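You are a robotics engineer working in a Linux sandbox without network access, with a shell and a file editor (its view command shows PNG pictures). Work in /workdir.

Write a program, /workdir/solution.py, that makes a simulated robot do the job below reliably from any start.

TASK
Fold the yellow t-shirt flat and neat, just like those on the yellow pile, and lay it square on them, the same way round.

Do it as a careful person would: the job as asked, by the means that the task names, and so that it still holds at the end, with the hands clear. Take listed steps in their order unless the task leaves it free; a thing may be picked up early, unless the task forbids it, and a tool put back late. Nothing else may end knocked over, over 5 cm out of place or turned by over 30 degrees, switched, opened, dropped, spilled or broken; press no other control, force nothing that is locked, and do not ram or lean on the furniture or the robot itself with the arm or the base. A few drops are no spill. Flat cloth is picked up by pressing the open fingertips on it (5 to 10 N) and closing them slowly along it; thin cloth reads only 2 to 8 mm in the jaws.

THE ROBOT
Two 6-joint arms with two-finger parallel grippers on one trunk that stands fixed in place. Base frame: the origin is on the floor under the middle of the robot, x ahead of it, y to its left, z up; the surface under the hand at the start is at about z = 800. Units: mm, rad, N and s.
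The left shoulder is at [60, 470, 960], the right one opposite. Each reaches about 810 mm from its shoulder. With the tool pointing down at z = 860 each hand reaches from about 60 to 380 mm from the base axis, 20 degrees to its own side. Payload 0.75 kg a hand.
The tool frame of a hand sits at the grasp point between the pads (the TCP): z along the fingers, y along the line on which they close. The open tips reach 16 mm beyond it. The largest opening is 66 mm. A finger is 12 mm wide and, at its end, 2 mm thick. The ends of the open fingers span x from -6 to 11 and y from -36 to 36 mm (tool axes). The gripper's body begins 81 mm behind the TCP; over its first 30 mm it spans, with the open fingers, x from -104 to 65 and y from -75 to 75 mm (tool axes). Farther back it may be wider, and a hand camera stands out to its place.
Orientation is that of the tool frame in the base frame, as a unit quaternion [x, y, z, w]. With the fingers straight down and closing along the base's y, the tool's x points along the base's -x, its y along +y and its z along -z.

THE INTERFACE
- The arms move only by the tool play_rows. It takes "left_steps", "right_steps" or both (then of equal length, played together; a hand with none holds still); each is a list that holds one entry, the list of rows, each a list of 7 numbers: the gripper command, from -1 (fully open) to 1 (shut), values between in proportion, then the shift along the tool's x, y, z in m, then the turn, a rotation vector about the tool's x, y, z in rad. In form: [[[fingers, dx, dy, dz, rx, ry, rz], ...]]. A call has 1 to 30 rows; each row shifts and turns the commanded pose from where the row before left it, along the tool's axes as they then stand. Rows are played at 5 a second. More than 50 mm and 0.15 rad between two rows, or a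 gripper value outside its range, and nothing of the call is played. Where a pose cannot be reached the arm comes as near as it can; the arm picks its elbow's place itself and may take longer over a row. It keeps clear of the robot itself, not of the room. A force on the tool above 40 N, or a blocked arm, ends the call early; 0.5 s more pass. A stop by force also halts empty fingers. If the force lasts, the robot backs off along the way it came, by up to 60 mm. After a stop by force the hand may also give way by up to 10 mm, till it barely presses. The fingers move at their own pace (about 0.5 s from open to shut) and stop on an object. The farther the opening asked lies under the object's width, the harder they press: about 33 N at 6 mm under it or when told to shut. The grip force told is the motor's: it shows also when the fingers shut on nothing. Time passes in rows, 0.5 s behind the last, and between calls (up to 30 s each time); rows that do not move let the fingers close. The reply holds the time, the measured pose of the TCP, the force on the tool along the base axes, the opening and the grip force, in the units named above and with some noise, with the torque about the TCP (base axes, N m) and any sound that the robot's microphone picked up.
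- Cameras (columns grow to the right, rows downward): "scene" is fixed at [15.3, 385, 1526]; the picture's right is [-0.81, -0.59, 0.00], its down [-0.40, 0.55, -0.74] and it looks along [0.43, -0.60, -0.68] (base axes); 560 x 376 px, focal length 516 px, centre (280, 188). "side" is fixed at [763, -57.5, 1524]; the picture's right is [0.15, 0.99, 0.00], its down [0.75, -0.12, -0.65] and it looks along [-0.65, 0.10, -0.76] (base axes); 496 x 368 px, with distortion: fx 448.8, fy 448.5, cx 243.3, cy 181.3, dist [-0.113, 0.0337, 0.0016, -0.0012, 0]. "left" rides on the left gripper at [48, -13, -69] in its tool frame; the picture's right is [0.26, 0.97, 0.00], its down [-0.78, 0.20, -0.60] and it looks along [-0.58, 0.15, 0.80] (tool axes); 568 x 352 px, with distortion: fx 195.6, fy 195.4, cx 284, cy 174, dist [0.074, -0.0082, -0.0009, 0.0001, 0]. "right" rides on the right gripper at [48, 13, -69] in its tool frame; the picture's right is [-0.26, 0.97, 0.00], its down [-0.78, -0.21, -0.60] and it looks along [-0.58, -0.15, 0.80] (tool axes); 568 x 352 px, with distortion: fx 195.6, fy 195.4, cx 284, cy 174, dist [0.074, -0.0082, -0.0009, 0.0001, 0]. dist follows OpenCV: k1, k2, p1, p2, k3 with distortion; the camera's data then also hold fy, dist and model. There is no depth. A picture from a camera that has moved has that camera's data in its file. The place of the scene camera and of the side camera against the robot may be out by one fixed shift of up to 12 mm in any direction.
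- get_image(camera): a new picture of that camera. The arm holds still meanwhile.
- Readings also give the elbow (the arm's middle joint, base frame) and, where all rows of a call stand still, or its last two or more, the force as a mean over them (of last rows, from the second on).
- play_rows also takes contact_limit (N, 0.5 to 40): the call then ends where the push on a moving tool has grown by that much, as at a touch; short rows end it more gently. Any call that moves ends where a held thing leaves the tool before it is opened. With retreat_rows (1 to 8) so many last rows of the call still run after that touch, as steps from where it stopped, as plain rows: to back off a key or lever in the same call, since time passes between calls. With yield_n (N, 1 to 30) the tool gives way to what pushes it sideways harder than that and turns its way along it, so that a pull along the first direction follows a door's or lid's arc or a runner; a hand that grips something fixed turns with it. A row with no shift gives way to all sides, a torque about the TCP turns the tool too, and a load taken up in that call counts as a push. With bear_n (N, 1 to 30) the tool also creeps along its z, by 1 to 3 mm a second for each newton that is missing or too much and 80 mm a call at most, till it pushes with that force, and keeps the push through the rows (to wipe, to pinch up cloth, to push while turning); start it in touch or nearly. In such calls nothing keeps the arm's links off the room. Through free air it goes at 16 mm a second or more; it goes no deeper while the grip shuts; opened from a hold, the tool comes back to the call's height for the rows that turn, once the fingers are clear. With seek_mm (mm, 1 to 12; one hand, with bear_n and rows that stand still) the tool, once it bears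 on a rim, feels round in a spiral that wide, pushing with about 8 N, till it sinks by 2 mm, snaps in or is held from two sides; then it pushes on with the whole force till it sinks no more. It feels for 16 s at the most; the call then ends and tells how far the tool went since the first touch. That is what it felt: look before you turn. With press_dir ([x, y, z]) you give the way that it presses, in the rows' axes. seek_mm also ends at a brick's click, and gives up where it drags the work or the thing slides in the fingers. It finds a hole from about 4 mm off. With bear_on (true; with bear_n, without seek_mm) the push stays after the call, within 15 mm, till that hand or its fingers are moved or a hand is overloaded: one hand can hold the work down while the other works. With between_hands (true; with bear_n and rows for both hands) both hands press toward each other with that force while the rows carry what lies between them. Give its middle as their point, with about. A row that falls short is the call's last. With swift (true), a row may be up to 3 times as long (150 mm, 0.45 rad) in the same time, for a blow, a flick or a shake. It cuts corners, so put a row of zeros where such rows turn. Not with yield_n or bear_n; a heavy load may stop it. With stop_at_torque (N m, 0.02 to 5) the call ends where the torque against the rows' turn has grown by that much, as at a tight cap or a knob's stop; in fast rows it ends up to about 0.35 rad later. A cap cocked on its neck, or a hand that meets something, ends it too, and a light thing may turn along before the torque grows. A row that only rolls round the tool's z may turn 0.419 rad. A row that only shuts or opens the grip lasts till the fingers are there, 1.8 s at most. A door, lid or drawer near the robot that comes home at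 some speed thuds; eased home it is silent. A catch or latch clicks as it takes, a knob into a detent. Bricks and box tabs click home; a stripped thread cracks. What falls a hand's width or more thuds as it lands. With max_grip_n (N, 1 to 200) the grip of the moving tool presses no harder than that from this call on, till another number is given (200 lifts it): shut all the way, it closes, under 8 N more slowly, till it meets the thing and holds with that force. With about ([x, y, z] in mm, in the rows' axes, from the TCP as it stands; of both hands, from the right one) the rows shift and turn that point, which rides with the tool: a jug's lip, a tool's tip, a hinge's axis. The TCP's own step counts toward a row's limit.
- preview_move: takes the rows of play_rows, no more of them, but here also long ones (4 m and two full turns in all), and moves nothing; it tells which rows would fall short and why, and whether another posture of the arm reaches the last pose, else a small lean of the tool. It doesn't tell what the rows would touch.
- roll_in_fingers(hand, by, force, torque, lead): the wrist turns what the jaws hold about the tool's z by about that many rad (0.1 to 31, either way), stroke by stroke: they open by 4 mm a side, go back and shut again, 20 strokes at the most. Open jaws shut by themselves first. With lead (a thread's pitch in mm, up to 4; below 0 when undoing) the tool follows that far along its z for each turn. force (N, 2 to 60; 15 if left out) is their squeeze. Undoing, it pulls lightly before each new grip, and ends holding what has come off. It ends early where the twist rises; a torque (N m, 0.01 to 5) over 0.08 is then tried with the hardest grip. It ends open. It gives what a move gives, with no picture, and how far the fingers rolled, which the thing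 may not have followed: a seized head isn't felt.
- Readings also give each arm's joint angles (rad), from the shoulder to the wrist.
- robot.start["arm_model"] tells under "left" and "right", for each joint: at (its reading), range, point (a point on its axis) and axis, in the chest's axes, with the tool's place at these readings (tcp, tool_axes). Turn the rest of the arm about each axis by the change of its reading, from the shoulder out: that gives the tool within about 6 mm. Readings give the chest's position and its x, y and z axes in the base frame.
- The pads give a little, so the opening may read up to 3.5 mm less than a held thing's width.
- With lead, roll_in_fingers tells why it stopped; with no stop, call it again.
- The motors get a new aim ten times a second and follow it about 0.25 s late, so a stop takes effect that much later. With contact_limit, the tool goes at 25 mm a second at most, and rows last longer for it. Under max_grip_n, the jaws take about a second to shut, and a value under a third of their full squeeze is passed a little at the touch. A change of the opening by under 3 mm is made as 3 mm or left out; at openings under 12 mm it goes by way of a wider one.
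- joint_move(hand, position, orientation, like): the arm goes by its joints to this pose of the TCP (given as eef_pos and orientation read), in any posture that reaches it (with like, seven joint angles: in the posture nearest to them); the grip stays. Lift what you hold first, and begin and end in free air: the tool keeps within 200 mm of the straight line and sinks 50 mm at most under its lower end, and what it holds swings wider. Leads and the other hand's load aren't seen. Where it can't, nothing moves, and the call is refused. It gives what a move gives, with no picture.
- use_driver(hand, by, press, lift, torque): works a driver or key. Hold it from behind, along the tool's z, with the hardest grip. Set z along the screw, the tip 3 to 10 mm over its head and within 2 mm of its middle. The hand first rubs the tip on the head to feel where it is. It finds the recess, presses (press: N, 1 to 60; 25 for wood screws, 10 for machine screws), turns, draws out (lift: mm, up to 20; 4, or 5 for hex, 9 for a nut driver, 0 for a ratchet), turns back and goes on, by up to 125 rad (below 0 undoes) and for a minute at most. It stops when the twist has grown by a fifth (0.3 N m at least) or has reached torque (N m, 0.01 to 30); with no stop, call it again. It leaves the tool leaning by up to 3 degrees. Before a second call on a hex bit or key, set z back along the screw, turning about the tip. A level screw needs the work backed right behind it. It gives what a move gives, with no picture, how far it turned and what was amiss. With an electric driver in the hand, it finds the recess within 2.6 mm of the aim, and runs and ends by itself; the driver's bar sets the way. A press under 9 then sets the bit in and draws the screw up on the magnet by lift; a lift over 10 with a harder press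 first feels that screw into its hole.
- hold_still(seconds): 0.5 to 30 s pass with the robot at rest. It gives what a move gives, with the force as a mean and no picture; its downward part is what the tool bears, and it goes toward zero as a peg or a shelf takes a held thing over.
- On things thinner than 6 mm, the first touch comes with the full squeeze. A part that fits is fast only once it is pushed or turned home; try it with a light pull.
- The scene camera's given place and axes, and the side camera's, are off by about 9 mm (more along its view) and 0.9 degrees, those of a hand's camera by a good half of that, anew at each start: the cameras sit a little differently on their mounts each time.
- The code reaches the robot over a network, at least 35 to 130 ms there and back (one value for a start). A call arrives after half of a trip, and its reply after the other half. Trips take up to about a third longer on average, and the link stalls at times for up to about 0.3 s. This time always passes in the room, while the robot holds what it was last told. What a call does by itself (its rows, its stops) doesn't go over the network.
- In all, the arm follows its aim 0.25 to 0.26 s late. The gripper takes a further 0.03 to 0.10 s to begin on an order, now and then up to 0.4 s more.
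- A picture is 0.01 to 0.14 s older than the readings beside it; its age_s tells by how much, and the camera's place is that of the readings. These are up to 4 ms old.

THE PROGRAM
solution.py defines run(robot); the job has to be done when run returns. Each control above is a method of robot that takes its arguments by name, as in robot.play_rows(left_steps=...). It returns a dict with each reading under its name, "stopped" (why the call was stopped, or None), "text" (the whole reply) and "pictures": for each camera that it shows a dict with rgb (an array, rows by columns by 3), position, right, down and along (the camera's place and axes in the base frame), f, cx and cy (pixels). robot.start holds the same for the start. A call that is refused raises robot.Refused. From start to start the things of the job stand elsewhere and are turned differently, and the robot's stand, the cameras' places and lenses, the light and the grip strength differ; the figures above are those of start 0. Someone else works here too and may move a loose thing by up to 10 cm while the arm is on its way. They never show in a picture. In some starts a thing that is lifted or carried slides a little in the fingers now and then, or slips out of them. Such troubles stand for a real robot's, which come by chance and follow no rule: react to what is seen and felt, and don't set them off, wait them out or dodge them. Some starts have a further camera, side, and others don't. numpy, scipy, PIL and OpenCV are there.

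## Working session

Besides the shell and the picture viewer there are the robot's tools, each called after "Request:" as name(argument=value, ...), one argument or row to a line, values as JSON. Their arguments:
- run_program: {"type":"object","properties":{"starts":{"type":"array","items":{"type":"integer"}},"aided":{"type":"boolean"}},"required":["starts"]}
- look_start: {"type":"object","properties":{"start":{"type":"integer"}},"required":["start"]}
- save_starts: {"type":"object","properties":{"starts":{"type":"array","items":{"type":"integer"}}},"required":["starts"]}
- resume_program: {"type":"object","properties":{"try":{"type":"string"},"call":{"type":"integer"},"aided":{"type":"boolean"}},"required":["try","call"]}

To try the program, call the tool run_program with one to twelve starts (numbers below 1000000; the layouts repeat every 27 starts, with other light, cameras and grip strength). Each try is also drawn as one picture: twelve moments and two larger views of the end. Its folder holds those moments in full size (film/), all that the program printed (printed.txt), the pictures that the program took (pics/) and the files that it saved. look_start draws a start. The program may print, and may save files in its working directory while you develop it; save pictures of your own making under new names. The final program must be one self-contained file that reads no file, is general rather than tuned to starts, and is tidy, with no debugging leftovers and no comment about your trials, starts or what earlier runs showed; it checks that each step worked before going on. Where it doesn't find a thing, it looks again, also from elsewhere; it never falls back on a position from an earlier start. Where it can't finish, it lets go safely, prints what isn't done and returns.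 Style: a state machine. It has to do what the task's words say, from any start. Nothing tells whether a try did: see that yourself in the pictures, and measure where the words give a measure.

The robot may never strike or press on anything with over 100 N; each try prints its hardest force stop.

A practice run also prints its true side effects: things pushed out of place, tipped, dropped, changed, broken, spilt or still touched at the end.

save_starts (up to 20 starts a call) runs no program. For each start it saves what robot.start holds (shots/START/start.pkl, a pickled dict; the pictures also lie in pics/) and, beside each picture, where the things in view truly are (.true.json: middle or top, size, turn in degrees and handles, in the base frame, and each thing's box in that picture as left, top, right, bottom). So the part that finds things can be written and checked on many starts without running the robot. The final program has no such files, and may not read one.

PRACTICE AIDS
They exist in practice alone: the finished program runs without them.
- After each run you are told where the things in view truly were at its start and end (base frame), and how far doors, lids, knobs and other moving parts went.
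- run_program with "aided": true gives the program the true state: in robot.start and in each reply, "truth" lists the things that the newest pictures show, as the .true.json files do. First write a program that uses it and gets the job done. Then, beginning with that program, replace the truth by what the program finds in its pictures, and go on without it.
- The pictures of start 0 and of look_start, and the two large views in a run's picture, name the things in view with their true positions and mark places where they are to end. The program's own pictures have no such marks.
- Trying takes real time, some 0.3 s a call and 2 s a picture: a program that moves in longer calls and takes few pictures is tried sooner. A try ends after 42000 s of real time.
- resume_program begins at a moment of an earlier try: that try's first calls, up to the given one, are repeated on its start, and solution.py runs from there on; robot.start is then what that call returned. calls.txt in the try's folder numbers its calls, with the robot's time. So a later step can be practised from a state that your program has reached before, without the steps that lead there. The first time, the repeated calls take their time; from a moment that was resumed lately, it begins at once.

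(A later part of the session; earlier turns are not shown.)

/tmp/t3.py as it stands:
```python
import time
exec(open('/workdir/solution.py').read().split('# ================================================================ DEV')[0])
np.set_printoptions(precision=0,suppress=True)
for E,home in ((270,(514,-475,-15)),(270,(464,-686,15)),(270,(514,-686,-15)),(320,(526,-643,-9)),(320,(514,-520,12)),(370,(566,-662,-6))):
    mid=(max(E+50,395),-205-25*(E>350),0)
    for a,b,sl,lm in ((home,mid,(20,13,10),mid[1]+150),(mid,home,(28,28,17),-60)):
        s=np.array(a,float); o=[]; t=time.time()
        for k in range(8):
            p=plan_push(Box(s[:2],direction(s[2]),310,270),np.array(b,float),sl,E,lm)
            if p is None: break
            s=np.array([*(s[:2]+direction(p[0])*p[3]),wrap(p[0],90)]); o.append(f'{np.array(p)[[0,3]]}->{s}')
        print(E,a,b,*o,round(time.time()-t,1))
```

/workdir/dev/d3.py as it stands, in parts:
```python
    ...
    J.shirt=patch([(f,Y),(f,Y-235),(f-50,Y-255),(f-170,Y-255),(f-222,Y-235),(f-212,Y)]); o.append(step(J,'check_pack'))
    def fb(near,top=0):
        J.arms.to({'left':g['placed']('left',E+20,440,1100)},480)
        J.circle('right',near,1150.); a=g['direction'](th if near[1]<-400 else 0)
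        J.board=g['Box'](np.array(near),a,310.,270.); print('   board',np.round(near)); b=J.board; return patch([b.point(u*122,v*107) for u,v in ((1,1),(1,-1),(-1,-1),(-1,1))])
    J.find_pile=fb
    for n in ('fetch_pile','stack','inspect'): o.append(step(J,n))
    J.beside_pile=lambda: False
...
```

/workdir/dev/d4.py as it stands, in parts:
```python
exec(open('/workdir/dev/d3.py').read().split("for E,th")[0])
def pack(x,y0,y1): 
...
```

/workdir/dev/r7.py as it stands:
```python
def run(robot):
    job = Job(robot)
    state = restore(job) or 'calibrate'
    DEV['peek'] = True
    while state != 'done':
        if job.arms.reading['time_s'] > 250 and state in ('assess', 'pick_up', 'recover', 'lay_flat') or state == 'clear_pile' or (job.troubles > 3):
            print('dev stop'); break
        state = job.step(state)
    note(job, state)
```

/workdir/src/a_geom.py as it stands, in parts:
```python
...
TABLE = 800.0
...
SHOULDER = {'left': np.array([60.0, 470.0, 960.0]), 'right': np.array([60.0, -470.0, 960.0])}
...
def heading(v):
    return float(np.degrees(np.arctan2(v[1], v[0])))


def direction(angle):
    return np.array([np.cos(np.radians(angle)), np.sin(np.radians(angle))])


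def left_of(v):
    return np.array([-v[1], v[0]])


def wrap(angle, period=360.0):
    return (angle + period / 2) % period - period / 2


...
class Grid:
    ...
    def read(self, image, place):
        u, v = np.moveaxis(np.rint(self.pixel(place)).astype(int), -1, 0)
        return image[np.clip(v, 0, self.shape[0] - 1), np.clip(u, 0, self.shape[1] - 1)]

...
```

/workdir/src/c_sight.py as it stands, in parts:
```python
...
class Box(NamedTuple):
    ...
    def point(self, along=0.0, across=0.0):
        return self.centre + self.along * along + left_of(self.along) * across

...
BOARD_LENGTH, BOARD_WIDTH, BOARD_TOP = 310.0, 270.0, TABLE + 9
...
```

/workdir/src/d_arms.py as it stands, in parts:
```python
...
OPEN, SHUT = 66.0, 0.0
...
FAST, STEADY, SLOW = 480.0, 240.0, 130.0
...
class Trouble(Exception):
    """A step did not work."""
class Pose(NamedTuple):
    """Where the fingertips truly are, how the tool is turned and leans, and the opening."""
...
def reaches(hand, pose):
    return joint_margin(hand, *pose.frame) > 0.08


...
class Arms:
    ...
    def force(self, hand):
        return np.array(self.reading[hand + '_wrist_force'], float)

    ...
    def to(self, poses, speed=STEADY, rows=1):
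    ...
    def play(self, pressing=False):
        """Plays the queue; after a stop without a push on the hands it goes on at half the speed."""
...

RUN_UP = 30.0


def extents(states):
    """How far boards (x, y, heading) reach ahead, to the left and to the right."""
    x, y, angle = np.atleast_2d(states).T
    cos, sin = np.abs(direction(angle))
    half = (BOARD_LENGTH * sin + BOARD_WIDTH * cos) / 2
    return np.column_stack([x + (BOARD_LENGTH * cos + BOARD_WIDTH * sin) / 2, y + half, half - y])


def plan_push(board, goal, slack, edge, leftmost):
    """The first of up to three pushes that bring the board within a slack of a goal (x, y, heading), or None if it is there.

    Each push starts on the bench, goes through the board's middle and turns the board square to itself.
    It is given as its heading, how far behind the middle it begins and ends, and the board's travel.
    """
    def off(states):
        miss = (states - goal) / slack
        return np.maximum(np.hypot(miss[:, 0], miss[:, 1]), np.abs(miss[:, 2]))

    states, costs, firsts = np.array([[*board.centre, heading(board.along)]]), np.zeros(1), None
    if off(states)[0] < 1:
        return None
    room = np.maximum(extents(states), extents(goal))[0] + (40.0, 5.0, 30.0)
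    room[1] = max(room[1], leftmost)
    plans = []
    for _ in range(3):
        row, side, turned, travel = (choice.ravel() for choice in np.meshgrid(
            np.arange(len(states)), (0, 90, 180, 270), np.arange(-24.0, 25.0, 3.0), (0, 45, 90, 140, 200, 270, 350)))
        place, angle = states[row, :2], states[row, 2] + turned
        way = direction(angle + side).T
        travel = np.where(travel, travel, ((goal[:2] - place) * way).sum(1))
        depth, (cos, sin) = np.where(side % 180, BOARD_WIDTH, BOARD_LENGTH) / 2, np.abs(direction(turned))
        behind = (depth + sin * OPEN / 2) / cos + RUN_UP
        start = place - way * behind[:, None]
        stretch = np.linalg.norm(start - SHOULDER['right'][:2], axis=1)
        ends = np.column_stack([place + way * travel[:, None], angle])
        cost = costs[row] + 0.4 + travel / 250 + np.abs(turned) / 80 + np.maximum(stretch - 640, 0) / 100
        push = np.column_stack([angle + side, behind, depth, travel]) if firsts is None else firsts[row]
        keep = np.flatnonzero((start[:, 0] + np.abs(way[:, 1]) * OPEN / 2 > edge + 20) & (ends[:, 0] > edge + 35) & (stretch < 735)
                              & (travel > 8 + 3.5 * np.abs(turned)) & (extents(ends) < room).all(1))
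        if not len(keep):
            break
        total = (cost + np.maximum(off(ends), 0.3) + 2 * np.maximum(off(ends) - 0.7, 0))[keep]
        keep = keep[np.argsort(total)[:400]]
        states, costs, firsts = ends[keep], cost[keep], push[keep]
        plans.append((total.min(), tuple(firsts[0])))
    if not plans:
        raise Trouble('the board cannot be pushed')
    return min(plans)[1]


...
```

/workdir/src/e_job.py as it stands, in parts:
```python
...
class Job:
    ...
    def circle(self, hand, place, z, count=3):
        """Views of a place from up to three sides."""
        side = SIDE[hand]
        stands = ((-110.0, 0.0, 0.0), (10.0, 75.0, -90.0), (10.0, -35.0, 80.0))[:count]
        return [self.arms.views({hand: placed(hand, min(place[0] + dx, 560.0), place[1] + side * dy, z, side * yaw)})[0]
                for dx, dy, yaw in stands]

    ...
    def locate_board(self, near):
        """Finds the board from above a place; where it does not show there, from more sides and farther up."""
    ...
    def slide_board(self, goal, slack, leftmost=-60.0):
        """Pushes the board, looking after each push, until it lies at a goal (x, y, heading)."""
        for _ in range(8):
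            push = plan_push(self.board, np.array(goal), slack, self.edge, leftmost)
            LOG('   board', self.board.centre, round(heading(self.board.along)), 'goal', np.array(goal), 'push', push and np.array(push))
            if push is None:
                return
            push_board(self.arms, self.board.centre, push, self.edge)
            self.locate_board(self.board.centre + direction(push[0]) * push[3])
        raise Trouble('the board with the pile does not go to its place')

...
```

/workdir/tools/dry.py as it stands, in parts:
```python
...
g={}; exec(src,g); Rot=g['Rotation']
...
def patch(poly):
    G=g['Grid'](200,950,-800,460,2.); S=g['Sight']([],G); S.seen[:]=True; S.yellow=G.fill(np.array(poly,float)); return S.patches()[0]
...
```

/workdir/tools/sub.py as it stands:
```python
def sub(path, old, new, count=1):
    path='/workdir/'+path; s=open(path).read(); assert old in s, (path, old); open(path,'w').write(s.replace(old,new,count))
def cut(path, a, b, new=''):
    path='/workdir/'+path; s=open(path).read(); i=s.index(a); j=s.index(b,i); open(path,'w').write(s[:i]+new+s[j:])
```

```bash
cd /workdir; python3 - <<'E'
exec(open('tools/sub.py').read())
s=open('src/d_arms.py').read(); s=s[:s.index('def plan_push(')]
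s=s.replace('RUN_UP = 30.0\n','''RUN_UP = 30.0
BOARD_SPREAD = (BOARD_LENGTH ** 2 + BOARD_WIDTH ** 2) / 14


class Push(NamedTuple):
    """A push on one of the board's edges; the board travels along an arc, at a slant to that edge, and turns by a twist.

    The fields may be arrays that hold many pushes.
    """
    x: float
    y: float
    angle: float
    edge: float
    twist: float
    slant: float
    travel: float

    def way(self, share=1.0):
        return direction(self.angle + self.edge + self.slant + share * self.twist / 2)

    def board(self, share=1.0):
        return np.array([*((self.x, self.y) + self.way(share) * share * self.travel), self.angle + share * self.twist])

    def facing(self, share):
        return direction(self.angle + self.edge + share * self.twist)

    def fingers(self, share, gap):
        """Where the middle between the fingertips is, a gap behind the edge."""
        depth = np.where(self.edge % 180, BOARD_WIDTH, BOARD_LENGTH) / 2
        aside = depth * np.tan(np.radians(self.slant)) + BOARD_SPREAD * np.radians(self.twist) / self.travel
        return self.board(share)[:2] - self.facing(share) * (depth + gap) - left_of(self.facing(share)) * aside

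    def on_bench(self):
        """The x of the nearer and of the farther fingertip as they come down."""
        half = np.abs(self.facing(0.0)[1]) * OPEN / 2
        return self.fingers(0.0, RUN_UP)[0] - half, self.fingers(0.0, RUN_UP)[0] + half
''')
s+='''def plan_push(board, goal, slack, edge, leftmost):
    """The first of up to three pushes that bring the board within a slack of a goal (x, y, heading), or None if it is there."""
    def off(states):
        miss = (states - goal) / slack
        return np.maximum(np.hypot(miss[:, 0], miss[:, 1]), np.abs(miss[:, 2]))

    states, costs, firsts = np.array([[*board.centre, heading(board.along)]]), np.zeros(1), None
    if off(states)[0] < 1:
        return None
    room = np.maximum(extents(states), extents(goal))[0] + (40.0, 5.0, 30.0)
    room[1] = max(room[1], leftmost)
    plans = []
    for _ in range(3):
        row, *choices = (choice.ravel() for choice in np.meshgrid(
            np.arange(len(states)), (0, 90, 180, 270), np.arange(-28.0, 29.0, 4.0), (-6.0, 0.0, 6.0), (1, 45, 90, 140, 200, 270, 350)))
        push = Push(*states[row].T, *choices)
        direct = np.maximum(((goal[:2] - states[row, :2]) * push.way().T).sum(1), 10.0)
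        push = push._replace(travel=np.where(push.travel > 1, push.travel, direct))
        ends, stretch = push.board().T, np.linalg.norm(push.fingers(0.0, RUN_UP).T - SHOULDER['right'][:2], axis=1)
        cost = costs[row] + 0.5 + push.travel / 250 + np.abs(push.twist) / 80 + np.abs(push.slant) / 60 + np.maximum(stretch - 640, 0) / 100
        keep = np.flatnonzero((push.on_bench()[1] > edge + 20) & (ends[:, 0] > edge + 35) & (np.abs(ends[:, 2]) < 38)
                              & (stretch < 735) & (push.travel > 3.2 * np.abs(push.twist)) & (extents(ends) < room).all(1))
        if not len(keep):
            break
        total = (cost + np.maximum(off(ends), 0.3) + 2 * np.maximum(off(ends) - 0.7, 0))[keep]
        keep = keep[np.argsort(total)[:600]]
        states, costs, firsts = ends[keep], cost[keep], np.column_stack(push)[keep] if firsts is None else firsts[row[keep]]
        plans.append((total.min(), Push(*firsts[0])))
    if not plans:
        raise Trouble('the board cannot be pushed')
    return min(plans)[1]


def push_board(arms, push, edge):
    """Pushes with the right hand's open fingertips, which glide on the bench; one that starts off the bench is held higher.

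    The farther the arm reaches, the softer it is and the deeper it has to aim.
    """
    tilt = 3.0 * (push.on_bench()[0] < edge + 20) * np.sign(push.facing(0.0)[1])
    yaw = wrap(push.angle + push.edge, 180)

    def at(share, gap, rise=0.0):
        place, facing = push.fingers(share, gap), push.facing(share)
        z = TABLE + rise + np.interp(np.linalg.norm(place - SHOULDER['right'][:2]), (300.0, 520.0), (2.5, -4.0))
        poses = [Pose(*place, z, yaw + share * push.twist, *(facing * lean + left_of(facing) * tilt)) for lean in range(4, -50, -3)]
        return {'right': next((pose for pose in poses if reaches('right', pose)), poses[0])}

    arms.to(at(0, RUN_UP, 130), FAST).to(at(0, RUN_UP, 30)).to(at(0, RUN_UP), SLOW).to(at(0, 0), SLOW / 2)
    for share in np.linspace(0, 1, int(push.travel / 75) + 2)[1:]:
        arms.to(at(share, -2), SLOW)
    arms.to(at(1, RUN_UP, 12), SLOW).to(at(1, RUN_UP, 130), FAST).play()
'''
open('src/d_arms.py','w').write(s)
sub('src/e_job.py','''            push_board(self.arms, self.board.centre, push, self.edge)
            self.locate_board(self.board.centre + direction(push[0]) * push[3])''','''            push_board(self.arms, push, self.edge)
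            self.locate_board(push.board()[:2])''')
sub('src/e_job.py',"'push', push and np.array(push))","'push', push and np.array(push[3:]), push and push.board())")
E
python3 - <<'E'
s=open('/tmp/t3.py').read()
s=s.replace("s=np.array([*(s[:2]+direction(p[0])*p[3]),wrap(p[0],90)]); o.append(f'{np.array(p)[[0,3]]}->{s}')","s=p.board(); o.append(f'{np.array(p)[3:]}->{s}')")
open('/tmp/t3.py','w').write(s)
E
tools/build.sh e6; export OMP_NUM_THREADS=1; python3 /tmp/t3.py
```

```text
built
270 (514, -475, -15) (395, -205, 0) [180.   8.   0. 140.]->[ 377. -448.   -7.] [ 90.   4.   0. 244.]->[ 398. -205.   -3.] 2.6
270 (395, -205, 0) (514, -475, -15) [270.  20.   6. 140.]->[ 434. -340.   20.] [270. -16.   6. 140.]->[ 477. -473.    4.] [  0. -12.   0.  45.]->[ 522. -474.   -8.] 3.9
270 (464, -686, 15) (395, -205, 0) [ 90. -12.   0. 486.]->[ 388. -206.    3.] 1.5
270 (395, -205, 0) (464, -686, 15) [270.  16.   0. 486.]->[ 463. -686.   16.] 1.4
270 (514, -686, -15) (395, -205, 0) [90. 28.  6. 90.]->[ 506. -596.   13.] [ 90.  -8.   6. 407.]->[ 401. -203.    5.] 2.6
270 (395, -205, 0) (514, -686, -15) [270.  16.   6. 350.]->[ 480. -545.   16.] [270. -24.   6. 140.]->[ 504. -682.   -8.] 2.8
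320 (526, -643, -9) (395, -205, 0) [90. 28.  6. 90.]->[ 509. -555.   19.] [ 90. -16.   6. 368.]->[ 401. -203.    3.] 2.5
320 (395, -205, 0) (526, -643, -9) [270.  24.   6. 350.]->[ 503. -538.   24.] [270. -28.   0. 107.]->[ 522. -644.   -4.] 2.6
320 (514, -520, 12) (395, -205, 0) [180.   0.   0.  45.]->[ 470. -529.   12.] [ 90. -12.   6. 333.]->[ 401. -204.    0.] 2.4
320 (395, -205, 0) (514, -520, 12) [270.  24.   6. 336.]->[ 499. -525.   24.] 1.1
370 (566, -662, -6) (420, -230, 0) [90. 16.  0. 90.]->[ 563. -572.   10.] [ 90.  -4.   6. 350.]->[ 478. -232.    6.] [180.  -8.   0.  58.]->[ 420. -234.   -2.] 2.7
370 (420, -230, 0) (566, -662, -6) [270.  28.   6. 270.]->[ 512. -484.   28.] [270. -28.   0. 186.]->[ 557. -664.    0.] 2.3
```

Request:
run_program(
  starts=[1,6,21,25,12,3,18,20],
)

```text
start 1: the program ran to its end; ended at 71 s after 37 calls; force stops 0; side effects: none; picture: runs/026_start1/film.png
truly, at the start (base frame, mm): yellow t-shirt middle [471.0, 54.0, 832.0], its own corners (two of the hem, then the upper outer ends) [[442.0, 107.0, 801.0], [496.0, 64.0, 801.0], [479.0, -53.0, 804.0], [440.0, 21.0, 801.0]], the middle of its top edge [441.0, 34.0, 859.0], 18% lying open
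truly, at the end (base frame, mm): yellow t-shirt middle [471.0, 54.0, 832.0], its own corners (two of the hem, then the upper outer ends) [[442.0, 107.0, 801.0], [496.0, 64.0, 801.0], [479.0, -53.0, 804.0], [440.0, 21.0, 801.0]], the middle of its top edge [441.0, 34.0, 859.0], 18% lying open; folded yellow t-shirt middle [454.0, -477.0, 840.0], turned -74.0 degrees; folded yellow t-shirt middle [457.0, -479.0, 819.0], turned -77.0 degrees; unstapled canvas middle [420.0, 600.0, 810.0], turned 90.0 degrees; shirt board middle [455.0, -484.0, 804.0], turned -75.0 degrees; staple gun lever middle [625.0, 627.0, 937.0], turned to -0.0 degrees (shut 0.0, open 22.0)
truly, parts that move: staple gun lever turns from 0 (shut) to 22 (open) degrees: -0 at the start, -0 to -0 on the way, -0 at the end; sharpener button slides from 0 (shut) to 4 (open) mm: -0 at the start, -0 to -0 on the way, -0 at the end; top plan chest drawer slides from 0 (shut) to 613 (open) mm: 0 at the start, 0 to 0 on the way, 0 at the end
14 calibrate | at [ 394.  -223.6] 50.8

start 6: the program ran to its end; ended at 62 s after 33 calls; force stops 0; side effects: none; picture: runs/026_start6/film.png
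truly, at the start (base frame, mm): yellow t-shirt middle [474.0, -53.0, 832.0], its own corners (two of the hem, then the upper outer ends) [[478.0, 8.0, 801.0], [501.0, -57.0, 801.0], [423.0, -146.0, 804.0], [430.0, -64.0, 801.0]], the middle of its top edge [438.0, -53.0, 859.0], 18% lying open
truly, at the end (base frame, mm): yellow t-shirt middle [465.0, -31.0, 831.0], its own corners (two of the hem, then the upper outer ends) [[478.0, 26.0, 801.0], [494.0, -40.0, 801.0], [424.0, -138.0, 808.0], [419.0, -39.0, 801.0]], the middle of its top edge [417.0, -30.0, 848.0], 18% lying open; folded yellow t-shirt middle [485.0, -468.0, 840.0], turned -79.0 degrees; folded yellow t-shirt middle [487.0, -469.0, 819.0], turned -82.0 degrees; unstapled canvas middle [420.0, 600.0, 810.0], turned 90.0 degrees; shirt board middle [485.0, -474.0, 804.0], turned -80.0 degrees; staple gun lever middle [625.0, 628.0, 937.0], turned to -0.0 degrees (shut 0.0, open 22.0)
truly, parts that move: staple gun lever turns from 0 (shut) to 22 (open) degrees: -0 at the start, -0 to -0 on the way, -0 at the end; sharpener button slides from 0 (shut) to 4 (open) mm: -0 at the start, -0 to -0 on the way, -0 at the end; shavings tray slides from 0 (shut) to 55 (open) mm: 0 at the start, 0 to 0 on the way, 0 at the end
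13 calibrate | at [ 398.  -337.1] 41.2

start 21: the program crashed; ended at 67 s after 34 calls; force stops 1, the hardest at 46 N; side effects: none; picture: runs/026_start21/film.png
truly, at the start (base frame, mm): yellow t-shirt middle [437.0, -98.0, 832.0], its own corners (two of the hem, then the upper outer ends) [[419.0, -40.0, 801.0], [464.0, -93.0, 801.0], [422.0, -204.0, 804.0], [400.0, -125.0, 801.0]], the middle of its top edge [403.0, -112.0, 859.0], 18% lying open
truly, at the end (base frame, mm): yellow t-shirt middle [432.0, -147.0, 823.0], its own corners (two of the hem, then the upper outer ends) [[418.0, -36.0, 802.0], [463.0, -91.0, 802.0], [474.0, -346.0, 809.0], [400.0, -146.0, 801.0]], the middle of its top edge [383.0, -187.0, 820.0], 29% lying open; folded yellow t-shirt middle [471.0, -531.0, 819.0], turned -79.0 degrees; shirt board middle [469.0, -536.0, 804.0], turned -78.0 degrees; folded yellow t-shirt middle [468.0, -529.0, 840.0], turned -77.0 degrees; unstapled canvas middle [420.0, 550.0, 810.0], turned 90.0 degrees; staple gun lever middle [625.0, 577.0, 937.0], turned to -0.0 degrees (shut 0.0, open 22.0)
truly, parts that move: staple gun lever turns from 0 (shut) to 22 (open) degrees: -0 at the start, -0 to -0 on the way, -0 at the end; sharpener button slides from 0 (shut) to 4 (open) mm: -0 at the start, -0 to -0 on the way, -0 at the end
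14 calibrate | at [ 398. -389.] 40.6
Traceback (most recent call last):
  File "solution.py", line 1716, in run
    job.slide_home(); note(job, 'end')
    ~~~~~~~~~~~~~~^^
  File "solution.py", line 1469, in slide_home
    self.slide_board((*self.home.centre, heading(self.home.along)), (28.0, 28.0, 17.0))
    ~~~~~~~~~~~~~~~~^^^^^^^^^^^^^^^^^^^^^^^^^^^^^^^^^^^^^^^^^^^^^^^^^^^^^^^^^^^^^^^^^^^
  File "solution.py", line 1464, in slide_board
    push_board(self.arms, push, self.edge)
    ~~~~~~~~~~^^^^^^^^^^^^^^^^^^^^^^^^^^^^
  File "solution.py", line 1035, in push_board
    arms.to(at(1, RUN_UP, 12), SLOW).to(at(1, RUN_UP, 130), FAST).play()
    ~~~~~~~~~~~~~~~~~~~~~~~~~~~~~~~~~~~~~~~~~~~~~~~~~~~~~~~~~~~~~~~~~~^^
  File "solution.py", line 738, in play
    raise Trouble(stop)
<run_path>.Trouble: stopped in row 12 (right hand): the force on the tool passed its limit at 46 N (the readings are from after the stop); the commanded pose is now the measured one

start 25: the program crashed; ended at 66 s after 33 calls; force stops 1, the hardest at 40 N; side effects: shirt board was pushed out of place; picture: runs/026_start25/film.png
truly, at the start (base frame, mm): yellow t-shirt middle [472.0, -147.0, 832.0], its own corners (two of the hem, then the upper outer ends) [[441.0, -95.0, 801.0], [496.0, -136.0, 801.0], [482.0, -254.0, 804.0], [442.0, -182.0, 801.0]], the middle of its top edge [442.0, -168.0, 859.0], 18% lying open
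truly, at the end (base frame, mm): yellow t-shirt middle [472.0, -147.0, 832.0], its own corners (two of the hem, then the upper outer ends) [[441.0, -95.0, 801.0], [496.0, -136.0, 801.0], [482.0, -254.0, 804.0], [442.0, -182.0, 801.0]], the middle of its top edge [442.0, -168.0, 859.0], 18% lying open; folded yellow t-shirt middle [469.0, -530.0, 819.0], turned -67.0 degrees; shirt board middle [470.0, -528.0, 804.0], turned -66.0 degrees; folded yellow t-shirt middle [466.0, -522.0, 840.0], turned -64.0 degrees; unstapled canvas middle [420.0, 500.0, 810.0], turned 90.0 degrees; staple gun lever middle [625.0, 528.0, 937.0], turned to -0.0 degrees (shut 0.0, open 22.0); rinsing jar middle [620.0, -920.0, 850.0], turned 90.0 degrees
truly, parts that move: staple gun lever turns from 0 (shut) to 22 (open) degrees: -0 at the start, -0 to -0 on the way, -0 at the end
14 calibrate | at [ 394.  -421.3] 41.9
Traceback (most recent call last):
  File "solution.py", line 1716, in run
    job.slide_home(); note(job, 'end')
    ~~~~~~~~~~~~~~^^
  File "solution.py", line 1469, in slide_home
    self.slide_board((*self.home.centre, heading(self.home.along)), (28.0, 28.0, 17.0))
    ~~~~~~~~~~~~~~~~^^^^^^^^^^^^^^^^^^^^^^^^^^^^^^^^^^^^^^^^^^^^^^^^^^^^^^^^^^^^^^^^^^^
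  File "solution.py", line 1464, in slide_board
    push_board(self.arms, push, self.edge)
    ~~~~~~~~~~^^^^^^^^^^^^^^^^^^^^^^^^^^^^
  File "solution.py", line 1035, in push_board
    arms.to(at(1, RUN_UP, 12), SLOW).to(at(1, RUN_UP, 130), FAST).play()
    ~~~~~~~~~~~~~~~~~~~~~~~~~~~~~~~~~~~~~~~~~~~~~~~~~~~~~~~~~~~~~~~~~~^^
  File "solution.py", line 738, in play
    raise Trouble(stop)
<run_path>.Trouble: stopped in row 15 (right hand): the force on the tool passed its limit at 40 N (the readings are from after the stop); the commanded pose is now the measured one

start 12: the program ran to its end; ended at 68 s after 35 calls; force stops 0; side effects: none; picture: runs/026_start12/film.png
truly, at the start (base frame, mm): yellow t-shirt middle [510.0, -56.0, 832.0], its own corners (two of the hem, then the upper outer ends) [[483.0, -2.0, 801.0], [535.0, -47.0, 801.0], [512.0, -163.0, 804.0], [478.0, -88.0, 801.0]], the middle of its top edge [479.0, -75.0, 859.0], 18% lying open; unstapled canvas middle [470.0, 600.0, 810.0], turned 90.0 degrees
truly, at the end (base frame, mm): yellow t-shirt middle [501.0, -25.0, 833.0], its own corners (two of the hem, then the upper outer ends) [[490.0, 24.0, 801.0], [531.0, -34.0, 802.0], [471.0, -84.0, 805.0], [458.0, -47.0, 801.0]], the middle of its top edge [462.0, -33.0, 861.0], 17% lying open; folded yellow t-shirt middle [489.0, -480.0, 840.0], turned -82.0 degrees; folded yellow t-shirt middle [491.0, -483.0, 819.0], turned -85.0 degrees; unstapled canvas middle [470.0, 600.0, 810.0], turned 90.0 degrees; shirt board middle [488.0, -487.0, 804.0], turned -84.0 degrees; staple gun lever middle [675.0, 628.0, 937.0], turned to -0.0 degrees (shut 0.0, open 22.0)
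truly, parts that move: staple gun lever turns from 0 (shut) to 22 (open) degrees: -0 at the start, -0 to -0 on the way, -0 at the end
14 calibrate | at [ 396. -333.] 39.8

start 3: the program ran to its end; ended at 87 s after 48 calls; force stops 0; side effects: none; picture: runs/026_start3/film.png
truly, at the start (base frame, mm): yellow t-shirt middle [624.0, -256.0, 832.0], its own corners (two of the hem, then the upper outer ends) [[609.0, -197.0, 801.0], [651.0, -252.0, 801.0], [604.0, -361.0, 804.0], [586.0, -280.0, 801.0]], the middle of its top edge [590.0, -267.0, 859.0], 18% lying open; unstapled canvas middle [520.0, 400.0, 810.0], turned 90.0 degrees
truly, at the end (base frame, mm): yellow t-shirt middle [616.0, -215.0, 832.0], its own corners (two of the hem, then the upper outer ends) [[609.0, -168.0, 801.0], [647.0, -226.0, 802.0], [582.0, -291.0, 808.0], [569.0, -234.0, 801.0]], the middle of its top edge [559.0, -230.0, 850.0], 17% lying open; unstapled canvas middle [520.0, 400.0, 810.0], turned 90.0 degrees; folded yellow t-shirt middle [549.0, -657.0, 840.0], turned -80.0 degrees; folded yellow t-shirt middle [551.0, -658.0, 819.0], turned -83.0 degrees; shirt board middle [549.0, -664.0, 804.0], turned -81.0 degrees; staple gun lever middle [725.0, 427.0, 937.0], turned to -0.0 degrees (shut 0.0, open 22.0); staple gun middle [740.0, 430.0, 852.0], turned -170.0 degrees
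truly, parts that move: staple gun lever turns from 0 (shut) to 22 (open) degrees: -0 at the start, -0 to -0 on the way, -0 at the end
13 calibrate | at [ 418.  -414.9] 42.5

start 18: the program ran to its end; ended at 66 s after 34 calls; force stops 0; side effects: none; picture: runs/026_start18/film.png
truly, at the start (base frame, mm): yellow t-shirt middle [557.0, -201.0, 832.0], its own corners (two of the hem, then the upper outer ends) [[515.0, -157.0, 801.0], [579.0, -185.0, 801.0], [590.0, -302.0, 804.0], [535.0, -241.0, 801.0]], the middle of its top edge [533.0, -228.0, 859.0], 18% lying open
truly, at the end (base frame, mm): yellow t-shirt middle [547.0, -153.0, 831.0], its own corners (two of the hem, then the upper outer ends) [[536.0, -101.0, 801.0], [576.0, -160.0, 801.0], [542.0, -248.0, 804.0], [506.0, -165.0, 801.0]], the middle of its top edge [493.0, -172.0, 846.0], 18% lying open; unstapled canvas middle [470.0, 450.0, 810.0], turned 90.0 degrees; folded yellow t-shirt middle [518.0, -636.0, 840.0], turned -69.0 degrees; folded yellow t-shirt middle [520.0, -640.0, 819.0], turned -72.0 degrees; shirt board middle [519.0, -643.0, 804.0], turned -71.0 degrees; staple gun lever middle [675.0, 478.0, 937.0], turned to -0.0 degrees (shut 0.0, open 22.0)
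truly, parts that move: staple gun lever turns from 0 (shut) to 22 (open) degrees: -0 at the start, -0 to -0 on the way, -0 at the end
14 calibrate | at [ 396.  -420.2] 43.9

start 20: the program ran to its end; ended at 62 s after 33 calls; force stops 0; side effects: none; picture: runs/026_start20/film.png
truly, at the start (base frame, mm): yellow t-shirt middle [449.0, -95.0, 832.0], its own corners (two of the hem, then the upper outer ends) [[454.0, -34.0, 801.0], [475.0, -100.0, 801.0], [395.0, -187.0, 804.0], [405.0, -105.0, 801.0]], the middle of its top edge [413.0, -94.0, 859.0], 18% lying open
truly, at the end (base frame, mm): yellow t-shirt middle [447.0, -93.0, 833.0], its own corners (two of the hem, then the upper outer ends) [[454.0, -34.0, 801.0], [475.0, -100.0, 801.0], [385.0, -177.0, 805.0], [405.0, -105.0, 801.0]], the middle of its top edge [411.0, -92.0, 859.0], 17% lying open; folded yellow t-shirt middle [464.0, -514.0, 840.0], turned -70.0 degrees; unstapled canvas middle [420.0, 550.0, 810.0], turned 90.0 degrees; folded yellow t-shirt middle [466.0, -517.0, 819.0], turned -73.0 degrees; shirt board middle [465.0, -520.0, 804.0], turned -71.0 degrees; staple gun lever middle [625.0, 578.0, 937.0], turned to -0.0 degrees (shut 0.0, open 22.0)
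truly, parts that move: staple gun lever turns from 0 (shut) to 22 (open) degrees: -0 at the start, -0 to -0 on the way, -0 at the end; sharpener button slides from 0 (shut) to 4 (open) mm: -0 at the start, -0 to -0 on the way, -0 at the end
14 calibrate | at [ 392.  -365.8] 41.0
```

```bash
cd /workdir; for s in 21 25 1 12 3 6 18 20; do echo "=== $s"; sed -n '/== fetch/,$p' runs/026_start$s/log.txt | grep  "board \[\|stopped" | cut -c1-200; done; grep -h "stopped in" -B3 -A12 runs/026_start25/calls.txt | cut -c1-400 | tail -30
```

```text
=== 21
   board [ 512. -530.] -6 goal [ 395. -387.    0.] push [180.    4.    0.  126.7] [ 385.6 -521.2   -2. ]
   board [ 388.  -521.2] -3 goal [ 395. -387.    0.] push [ 90.    0.    0.  134.3] [ 395. -387.   -3.]
   board [ 398. -389.] -3 goal [ 395. -387.    0.] push None None
   board [ 398. -389.] -3 goal [ 512. -530.   -6.] push [90. 16. -6. 90.] [ 399.6 -299.    13. ]
   board [ 402. -299.] 10 goal [ 512. -530.   -6.] push [270.   4.   6. 254.] [ 482.6 -539.8   14.5]
   board [ 476.  -535.8] 12 goal [ 512. -530.   -6.] push [ 0. -8.  6. 45.] [ 519.7 -525.     4. ]
      r [334, -517, 932, 4, 4, 3] err=[ -35.5  -32.9 -129.6] F=[-1.4  0.3  7.7] open=65.6 ['stopped in row 12 (right hand): the force on the tool passed its limit at 46 N (the readings are from after 
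=== 25
   board [ 518. -586.] -6 goal [ 395. -420.    0.] push [ 90.    8.    6.  174.2] [ 505.9 -412.2    2. ]
   board [ 512.  -416.2] 2 goal [ 395. -420.    0.] push [180.    0.    0.  117.1] [ 395.  -419.3    1.5]
   board [ 394.  -421.3] 2 goal [ 395. -420.    0.] push None None
   board [ 394.  -421.3] 2 goal [ 518. -586.   -6.] push [270.  28.   6.  90.] [ 427.  -505.1   29.5]
   board [ 420.  -515.1] 24 goal [ 518. -586.   -6.] push [270.   0.   6.  45.] [ 442.5 -554.    24. ]
   board [ 442. -546.] 26 goal [ 518. -586.   -6.] push [ 0.  0.  6. 45.] [ 480.4 -522.5   25.5]
      r [320, -617, 932, 26, 2, 4] err=[   9.3    2.2 -130.6] F=[6.4 3.7 6.2] open=65.5 ['stopped in row 15 (right hand): the force on the tool passed its limit at 40 N (the readings are from after th
=== 1
   board [ 490. -480.] 6 goal [ 395. -229.    0.] push [180.   0.   0.  45.] [ 445.2 -484.7    6. ]
   board [ 446.  -484.7] 6 goal [ 395. -229.    0.] push [ 90.   -4.    6.  260.7] [ 400.7 -228.     2. ]
   board [ 422. -222.] 2 goal [ 395. -229.    0.] push [180.    0.    6.   27.7] [ 394.6 -225.6    1.5]
   board [ 394.  -223.6] 2 goal [ 395. -229.    0.] push None None
   board [ 394.  -223.6] 2 goal [ 490. -480.    6.] push [270.  12.   0.  45.] [ 399.9 -268.2   13.5]
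   board [ 398.  -270.2] 10 goal [ 490. -480.    6.] push [270.    4.    6.  228.1] [ 470.4 -486.6   14.5]
   board [ 466.  -482.6] 15 goal [ 490. -480.    6.] push None None
=== 12
   board [ 492. -488.] 0 goal [ 395. -337.    0.] push [ 90.   0.   0. 151.] [ 492. -337.    0.]
   board [ 492. -333.] 0 goal [ 395. -337.    0.] push [180.   0.   0.  97.] [ 395. -333.    0.]
   board [ 396. -333.] 0 goal [ 395. -337.    0.] push None None
   board [ 396. -333.] 0 goal [ 492. -488.    0.] push [90. 20. -6. 90.] [ 389.7 -243.2   20. ]
   board [ 382.  -237.2] 16 goal [ 492. -488.    0.] push [270.   4.   6. 200.] [ 464.9 -419.2   20.5]
   board [ 460.  -413.2] 20 goal [ 492. -488.    0.] push [270.  -16.    6.   80.9] [ 484.3 -490.4    3.5]
   board [ 486.  -482.4] 6 goal [ 492. -488.    0.] push None None
=== 3
   board [ 566. -662.] -6 goal [ 418. -420.    0.] push [ 90.    8.    6.  251.7] [ 548.4 -410.9    2. ]
   board [ 558.  -414.9] 0 goal [ 418. -420.    0.] push [180.   0.   0. 140.] [ 418.  -414.9    0. ]
   board [ 418.  -414.9] 0 goal [ 418. -420.    0.] push None None
   board [ 418.  -414.9] 0 goal [ 566. -662.   -6.] push [90. 12.  0. 45.] [ 413.3 -370.1   12. ]
   board [ 414.  -364.1] 10 goal [ 566. -662.   -6.] push [270.  24.   0. 200.] [ 490.5 -548.9   34.5]
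   board [ 488.  -540.9] 33 goal [ 566. -662.   -6.] push [270.  -28.    6.  142.7] [ 548.3 -670.2    5. ]
   board [ 552.  -660.2] 9 goal [ 566. -662.   -6.] push None None
=== 6
   board [ 504. -478.] -3 goal [ 395. -337.    0.] push [180.    0.    0.  116.2] [ 387.9 -471.9   -3. ]
   board [ 390.  -475.9] -3 goal [ 395. -337.    0.] push [ 90.   0.   0. 139.] [ 397.3 -337.1   -3. ]
   board [ 398.  -337.1] -3 goal [ 395. -337.    0.] push None None
   board [ 398.  -337.1] -3 goal [ 504. -478.   -3.] push [90. 24. -6. 90.] [ 393.3 -247.2   21. ]
   board [ 400.  -241.2] 16 goal [ 504. -478.   -3.] push [270.   -8.    6.  257.5] [ 481.7 -485.5    8.5]
   board [ 484.  -475.5] 9 goal [ 504. -478.   -3.] push None None
=== 18
   board [ 536. -650.] 12 goal [ 395. -420.    0.] push [ 90.  -12.    0.  243.5] [ 510.5 -407.9    0. ]
   board [ 512.  -405.9] 0 goal [ 395. -420.    0.] push [180.    0.    6.  117.8] [ 394.8 -418.2    0. ]
   board [ 396.  -420.2] 0 goal [ 395. -420.    0.] push None None
   board [ 396.  -420.2] 0 goal [ 536. -650.   12.] push [90. 20. -6. 90.] [ 389.7 -330.4   20. ]
   board [ 384.  -324.4] 16 goal [ 536. -650.   12.] push [270.   4.   6. 350.] [ 529.1 -642.9   20.5]
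   board [ 526.  -644.9] 20 goal [ 536. -650.   12.] push None None
=== 20
   board [ 482. -516.] 7 goal [ 395. -371.    0.] push [180.    0.    0.   67.3] [ 415.2 -524.8    7.5]
   board [ 422.  -524.8] 7 goal [ 395. -371.    0.] push [ 90.   -4.    6.  156.1] [ 390.9 -371.8    3.5]
   board [ 392.  -365.8] 4 goal [ 395. -371.    0.] push None None
   board [ 392.  -365.8] 4 goal [ 482.  -516.     7.5] push [90. 12.  0. 45.] [ 383.8 -321.6   16.5]
   board [ 380.  -313.6] 15 goal [ 482.  -516.     7.5] push [270.    4.    6.  226.2] [ 468.4 -521.8   19. ]
   board [ 470.  -515.8] 20 goal [ 482.  -516.     7.5] push None None
```

```bash
cd /workdir; python3 - <<'E'
exec(open('tools/sub.py').read())
sub('src/d_arms.py','& (stretch < 735) & (push','& (stretch > 315) & (stretch < 735) & (push')
sub('src/d_arms.py','''    arms.to(at(0, RUN_UP, 130), FAST).to(at(0, RUN_UP, 30)).to(at(0, RUN_UP), SLOW).to(at(0, 0), SLOW / 2)
    for share in np.linspace(0, 1, int(push.travel / 75) + 2)[1:]:
        arms.to(at(share, -2), SLOW)
''','''    arms.to(at(0, RUN_UP, 130), FAST).to(at(0, RUN_UP, 30)).to(at(0, RUN_UP), SLOW).play()
    ease = np.clip((arms.force('right')[2] - 14) / 3, 0.0, 4.0)
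    arms.to(at(0, RUN_UP, ease)).to(at(0, 0, ease), SLOW / 2)
    for share in np.linspace(0, 1, int(push.travel / 75) + 2)[1:]:
        arms.to(at(share, -2, ease * (1 - share)), SLOW)
''')
sub('dev/d3.py','''    def fb(near,top=0):
        J.arms.to({'left':g['placed']('left',E+20,440,1100)},480)
        J.circle('right',near,1150.); a=g['direction'](th if near[1]<-400 else 0)
        J.board=g['Box'](np.array(near),a,310.,270.); print('   board',np.round(near)); b=J.board; return patch([b.point(u*122,v*107) for u,v in ((1,1),(1,-1),(-1,-1),(-1,1))])
    J.find_pile=fb
''','''    def fb(top=0):
        J.arms.to({'left':g['placed']('left',E+20,440,1100)},480); J.circle('right',J.board.centre,1150.)
        b=J.board; return patch([b.point(u*122,v*107) for u,v in ((1,1),(1,-1),(-1,-1),(-1,1))])
    J.find_pile=fb; J.locate_board=lambda near:J.circle('right',near,1150.,1)
    if '_pb' not in g: g['_pb']=g['push_board']
    def pb(arms,push,edge):
        g['_pb'](arms,push,edge); e=push.board(); J.board=g['Box'](e[:2],g['direction'](e[2]),310.,270.); print('   board',np.round(e))
    g['push_board']=pb
''')
sub('dev/r7.py','> 250 and','> 230 and')
E
tools/build.sh r7; export OMP_NUM_THREADS=1; python3 /tmp/t3.py; python3 tools/dry.py dev/d3.py
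```

```text
built
270 (514, -475, -15) (395, -205, 0) [180.   8.   0. 140.]->[ 377. -448.   -7.] [ 90.   4.   0. 244.]->[ 398. -205.   -3.] 2.0
270 (395, -205, 0) (514, -475, -15) [270.  28.   6. 140.]->[ 443. -337.   28.] [270. -28.   6. 140.]->[ 491. -468.    0.] 2.0
270 (464, -686, 15) (395, -205, 0) [ 90. -12.   0. 486.]->[ 388. -206.    3.] 0.9
270 (395, -205, 0) (464, -686, 15) [270.  16.   0. 486.]->[ 463. -686.   16.] 0.8
270 (514, -686, -15) (395, -205, 0) [90. 28.  6. 90.]->[ 506. -596.   13.] [ 90.  -8.   6. 407.]->[ 401. -203.    5.] 1.6
270 (395, -205, 0) (514, -686, -15) [270.  20.   6. 350.]->[ 491. -541.   20.] [270. -28.   0. 140.]->[ 506. -681.   -8.] 1.7
320 (526, -643, -9) (395, -205, 0) [90. 28.  6. 90.]->[ 509. -555.   19.] [ 90. -16.   6. 368.]->[ 401. -203.    3.] 1.7
320 (395, -205, 0) (526, -643, -9) [270.  24.   6. 350.]->[ 503. -538.   24.] [270. -28.   0. 107.]->[ 522. -644.   -4.] 1.6
320 (514, -520, 12) (395, -205, 0) [180.   0.   0.  45.]->[ 470. -529.   12.] [ 90. -12.   6. 333.]->[ 401. -204.    0.] 1.4
320 (395, -205, 0) (514, -520, 12) [270.  24.   6. 336.]->[ 499. -525.   24.] 0.8
370 (566, -662, -6) (420, -230, 0) [90. 16.  0. 90.]->[ 563. -572.   10.] [ 90.  -4.   6. 350.]->[ 478. -232.    6.] [180.  -8.   0.  58.]->[ 420. -234.   -2.] 1.7
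370 (420, -230, 0) (566, -662, -6) [270.  28.   6. 270.]->[ 512. -484.   28.] [270. -28.   0. 186.]->[ 557. -664.    0.] 1.7
270
   board [ 401. -199.    3.]
   board [ 500. -570.   15.]
['pick_up 12 >trail', 'trail 3 >take_tail', 'take_tail 11 >spread', 'spread 7 >assess', 'assess 2 >cross', 'assess 1 >cross', 'cross 5 >spread', 'spread 7 >assess', 'assess 2 >lay_flat', 'lay_flat 17 >assess', 'assess 4 >fold_near', 'fold_near 11 >check_strip', 'check_strip 4 >fold_half', 'fold_half 14 >check_pack', 'check_pack 4 >fetch_pile', 'fetch_pile 21 >stack', 'stack 28 >inspect', 'inspect 9 >clear_pile', 'clear_pile 21 >put_back', 'put_back 12 >assess'] 193.6
320
   board [ 411. -556.   -3.]
   board [ 393. -207.   -3.]
   board [ 463. -468.   21.]
   board [ 487. -573.   -7.]
['pick_up 13 >trail', 'trail 3 >take_tail', 'take_tail 11 >spread', 'spread 7 >assess', 'assess 2 >cross', 'assess 1 >cross', 'cross 5 >spread', 'spread 7 >assess', 'assess 2 >lay_flat', 'lay_flat 17 >assess', 'assess 4 >fold_near', 'fold_near 11 >check_strip', 'check_strip 4 >fold_half', 'fold_half 14 >check_pack', 'check_pack 4 >fetch_pile', 'fetch_pile 28 >stack', 'stack 28 >inspect', 'inspect 9 >clear_pile', 'clear_pile 22 >put_back', 'put_back 20 >assess'] 209.8
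370
   board [ 455. -570.    0.]
   board [ 420. -233.    0.]
   board [ 480. -574.    8.]
['pick_up 13 >trail', 'trail 3 >take_tail', 'take_tail 11 >spread', 'spread 7 >assess', 'assess 2 >cross', 'assess 1 >cross', 'cross 5 >spread', 'spread 7 >assess', 'assess 2 >lay_flat', 'lay_flat 16 >assess', 'assess 4 >fold_near', 'fold_near 11 >check_strip', 'check_strip 4 >fold_half', 'fold_half 14 >check_pack', 'check_pack 4 >fetch_pile', 'fetch_pile 27 >stack', 'stack 28 >inspect', 'inspect 9 >clear_pile', 'clear_pile 22 >put_back', 'put_back 12 >assess'] 200.8
```

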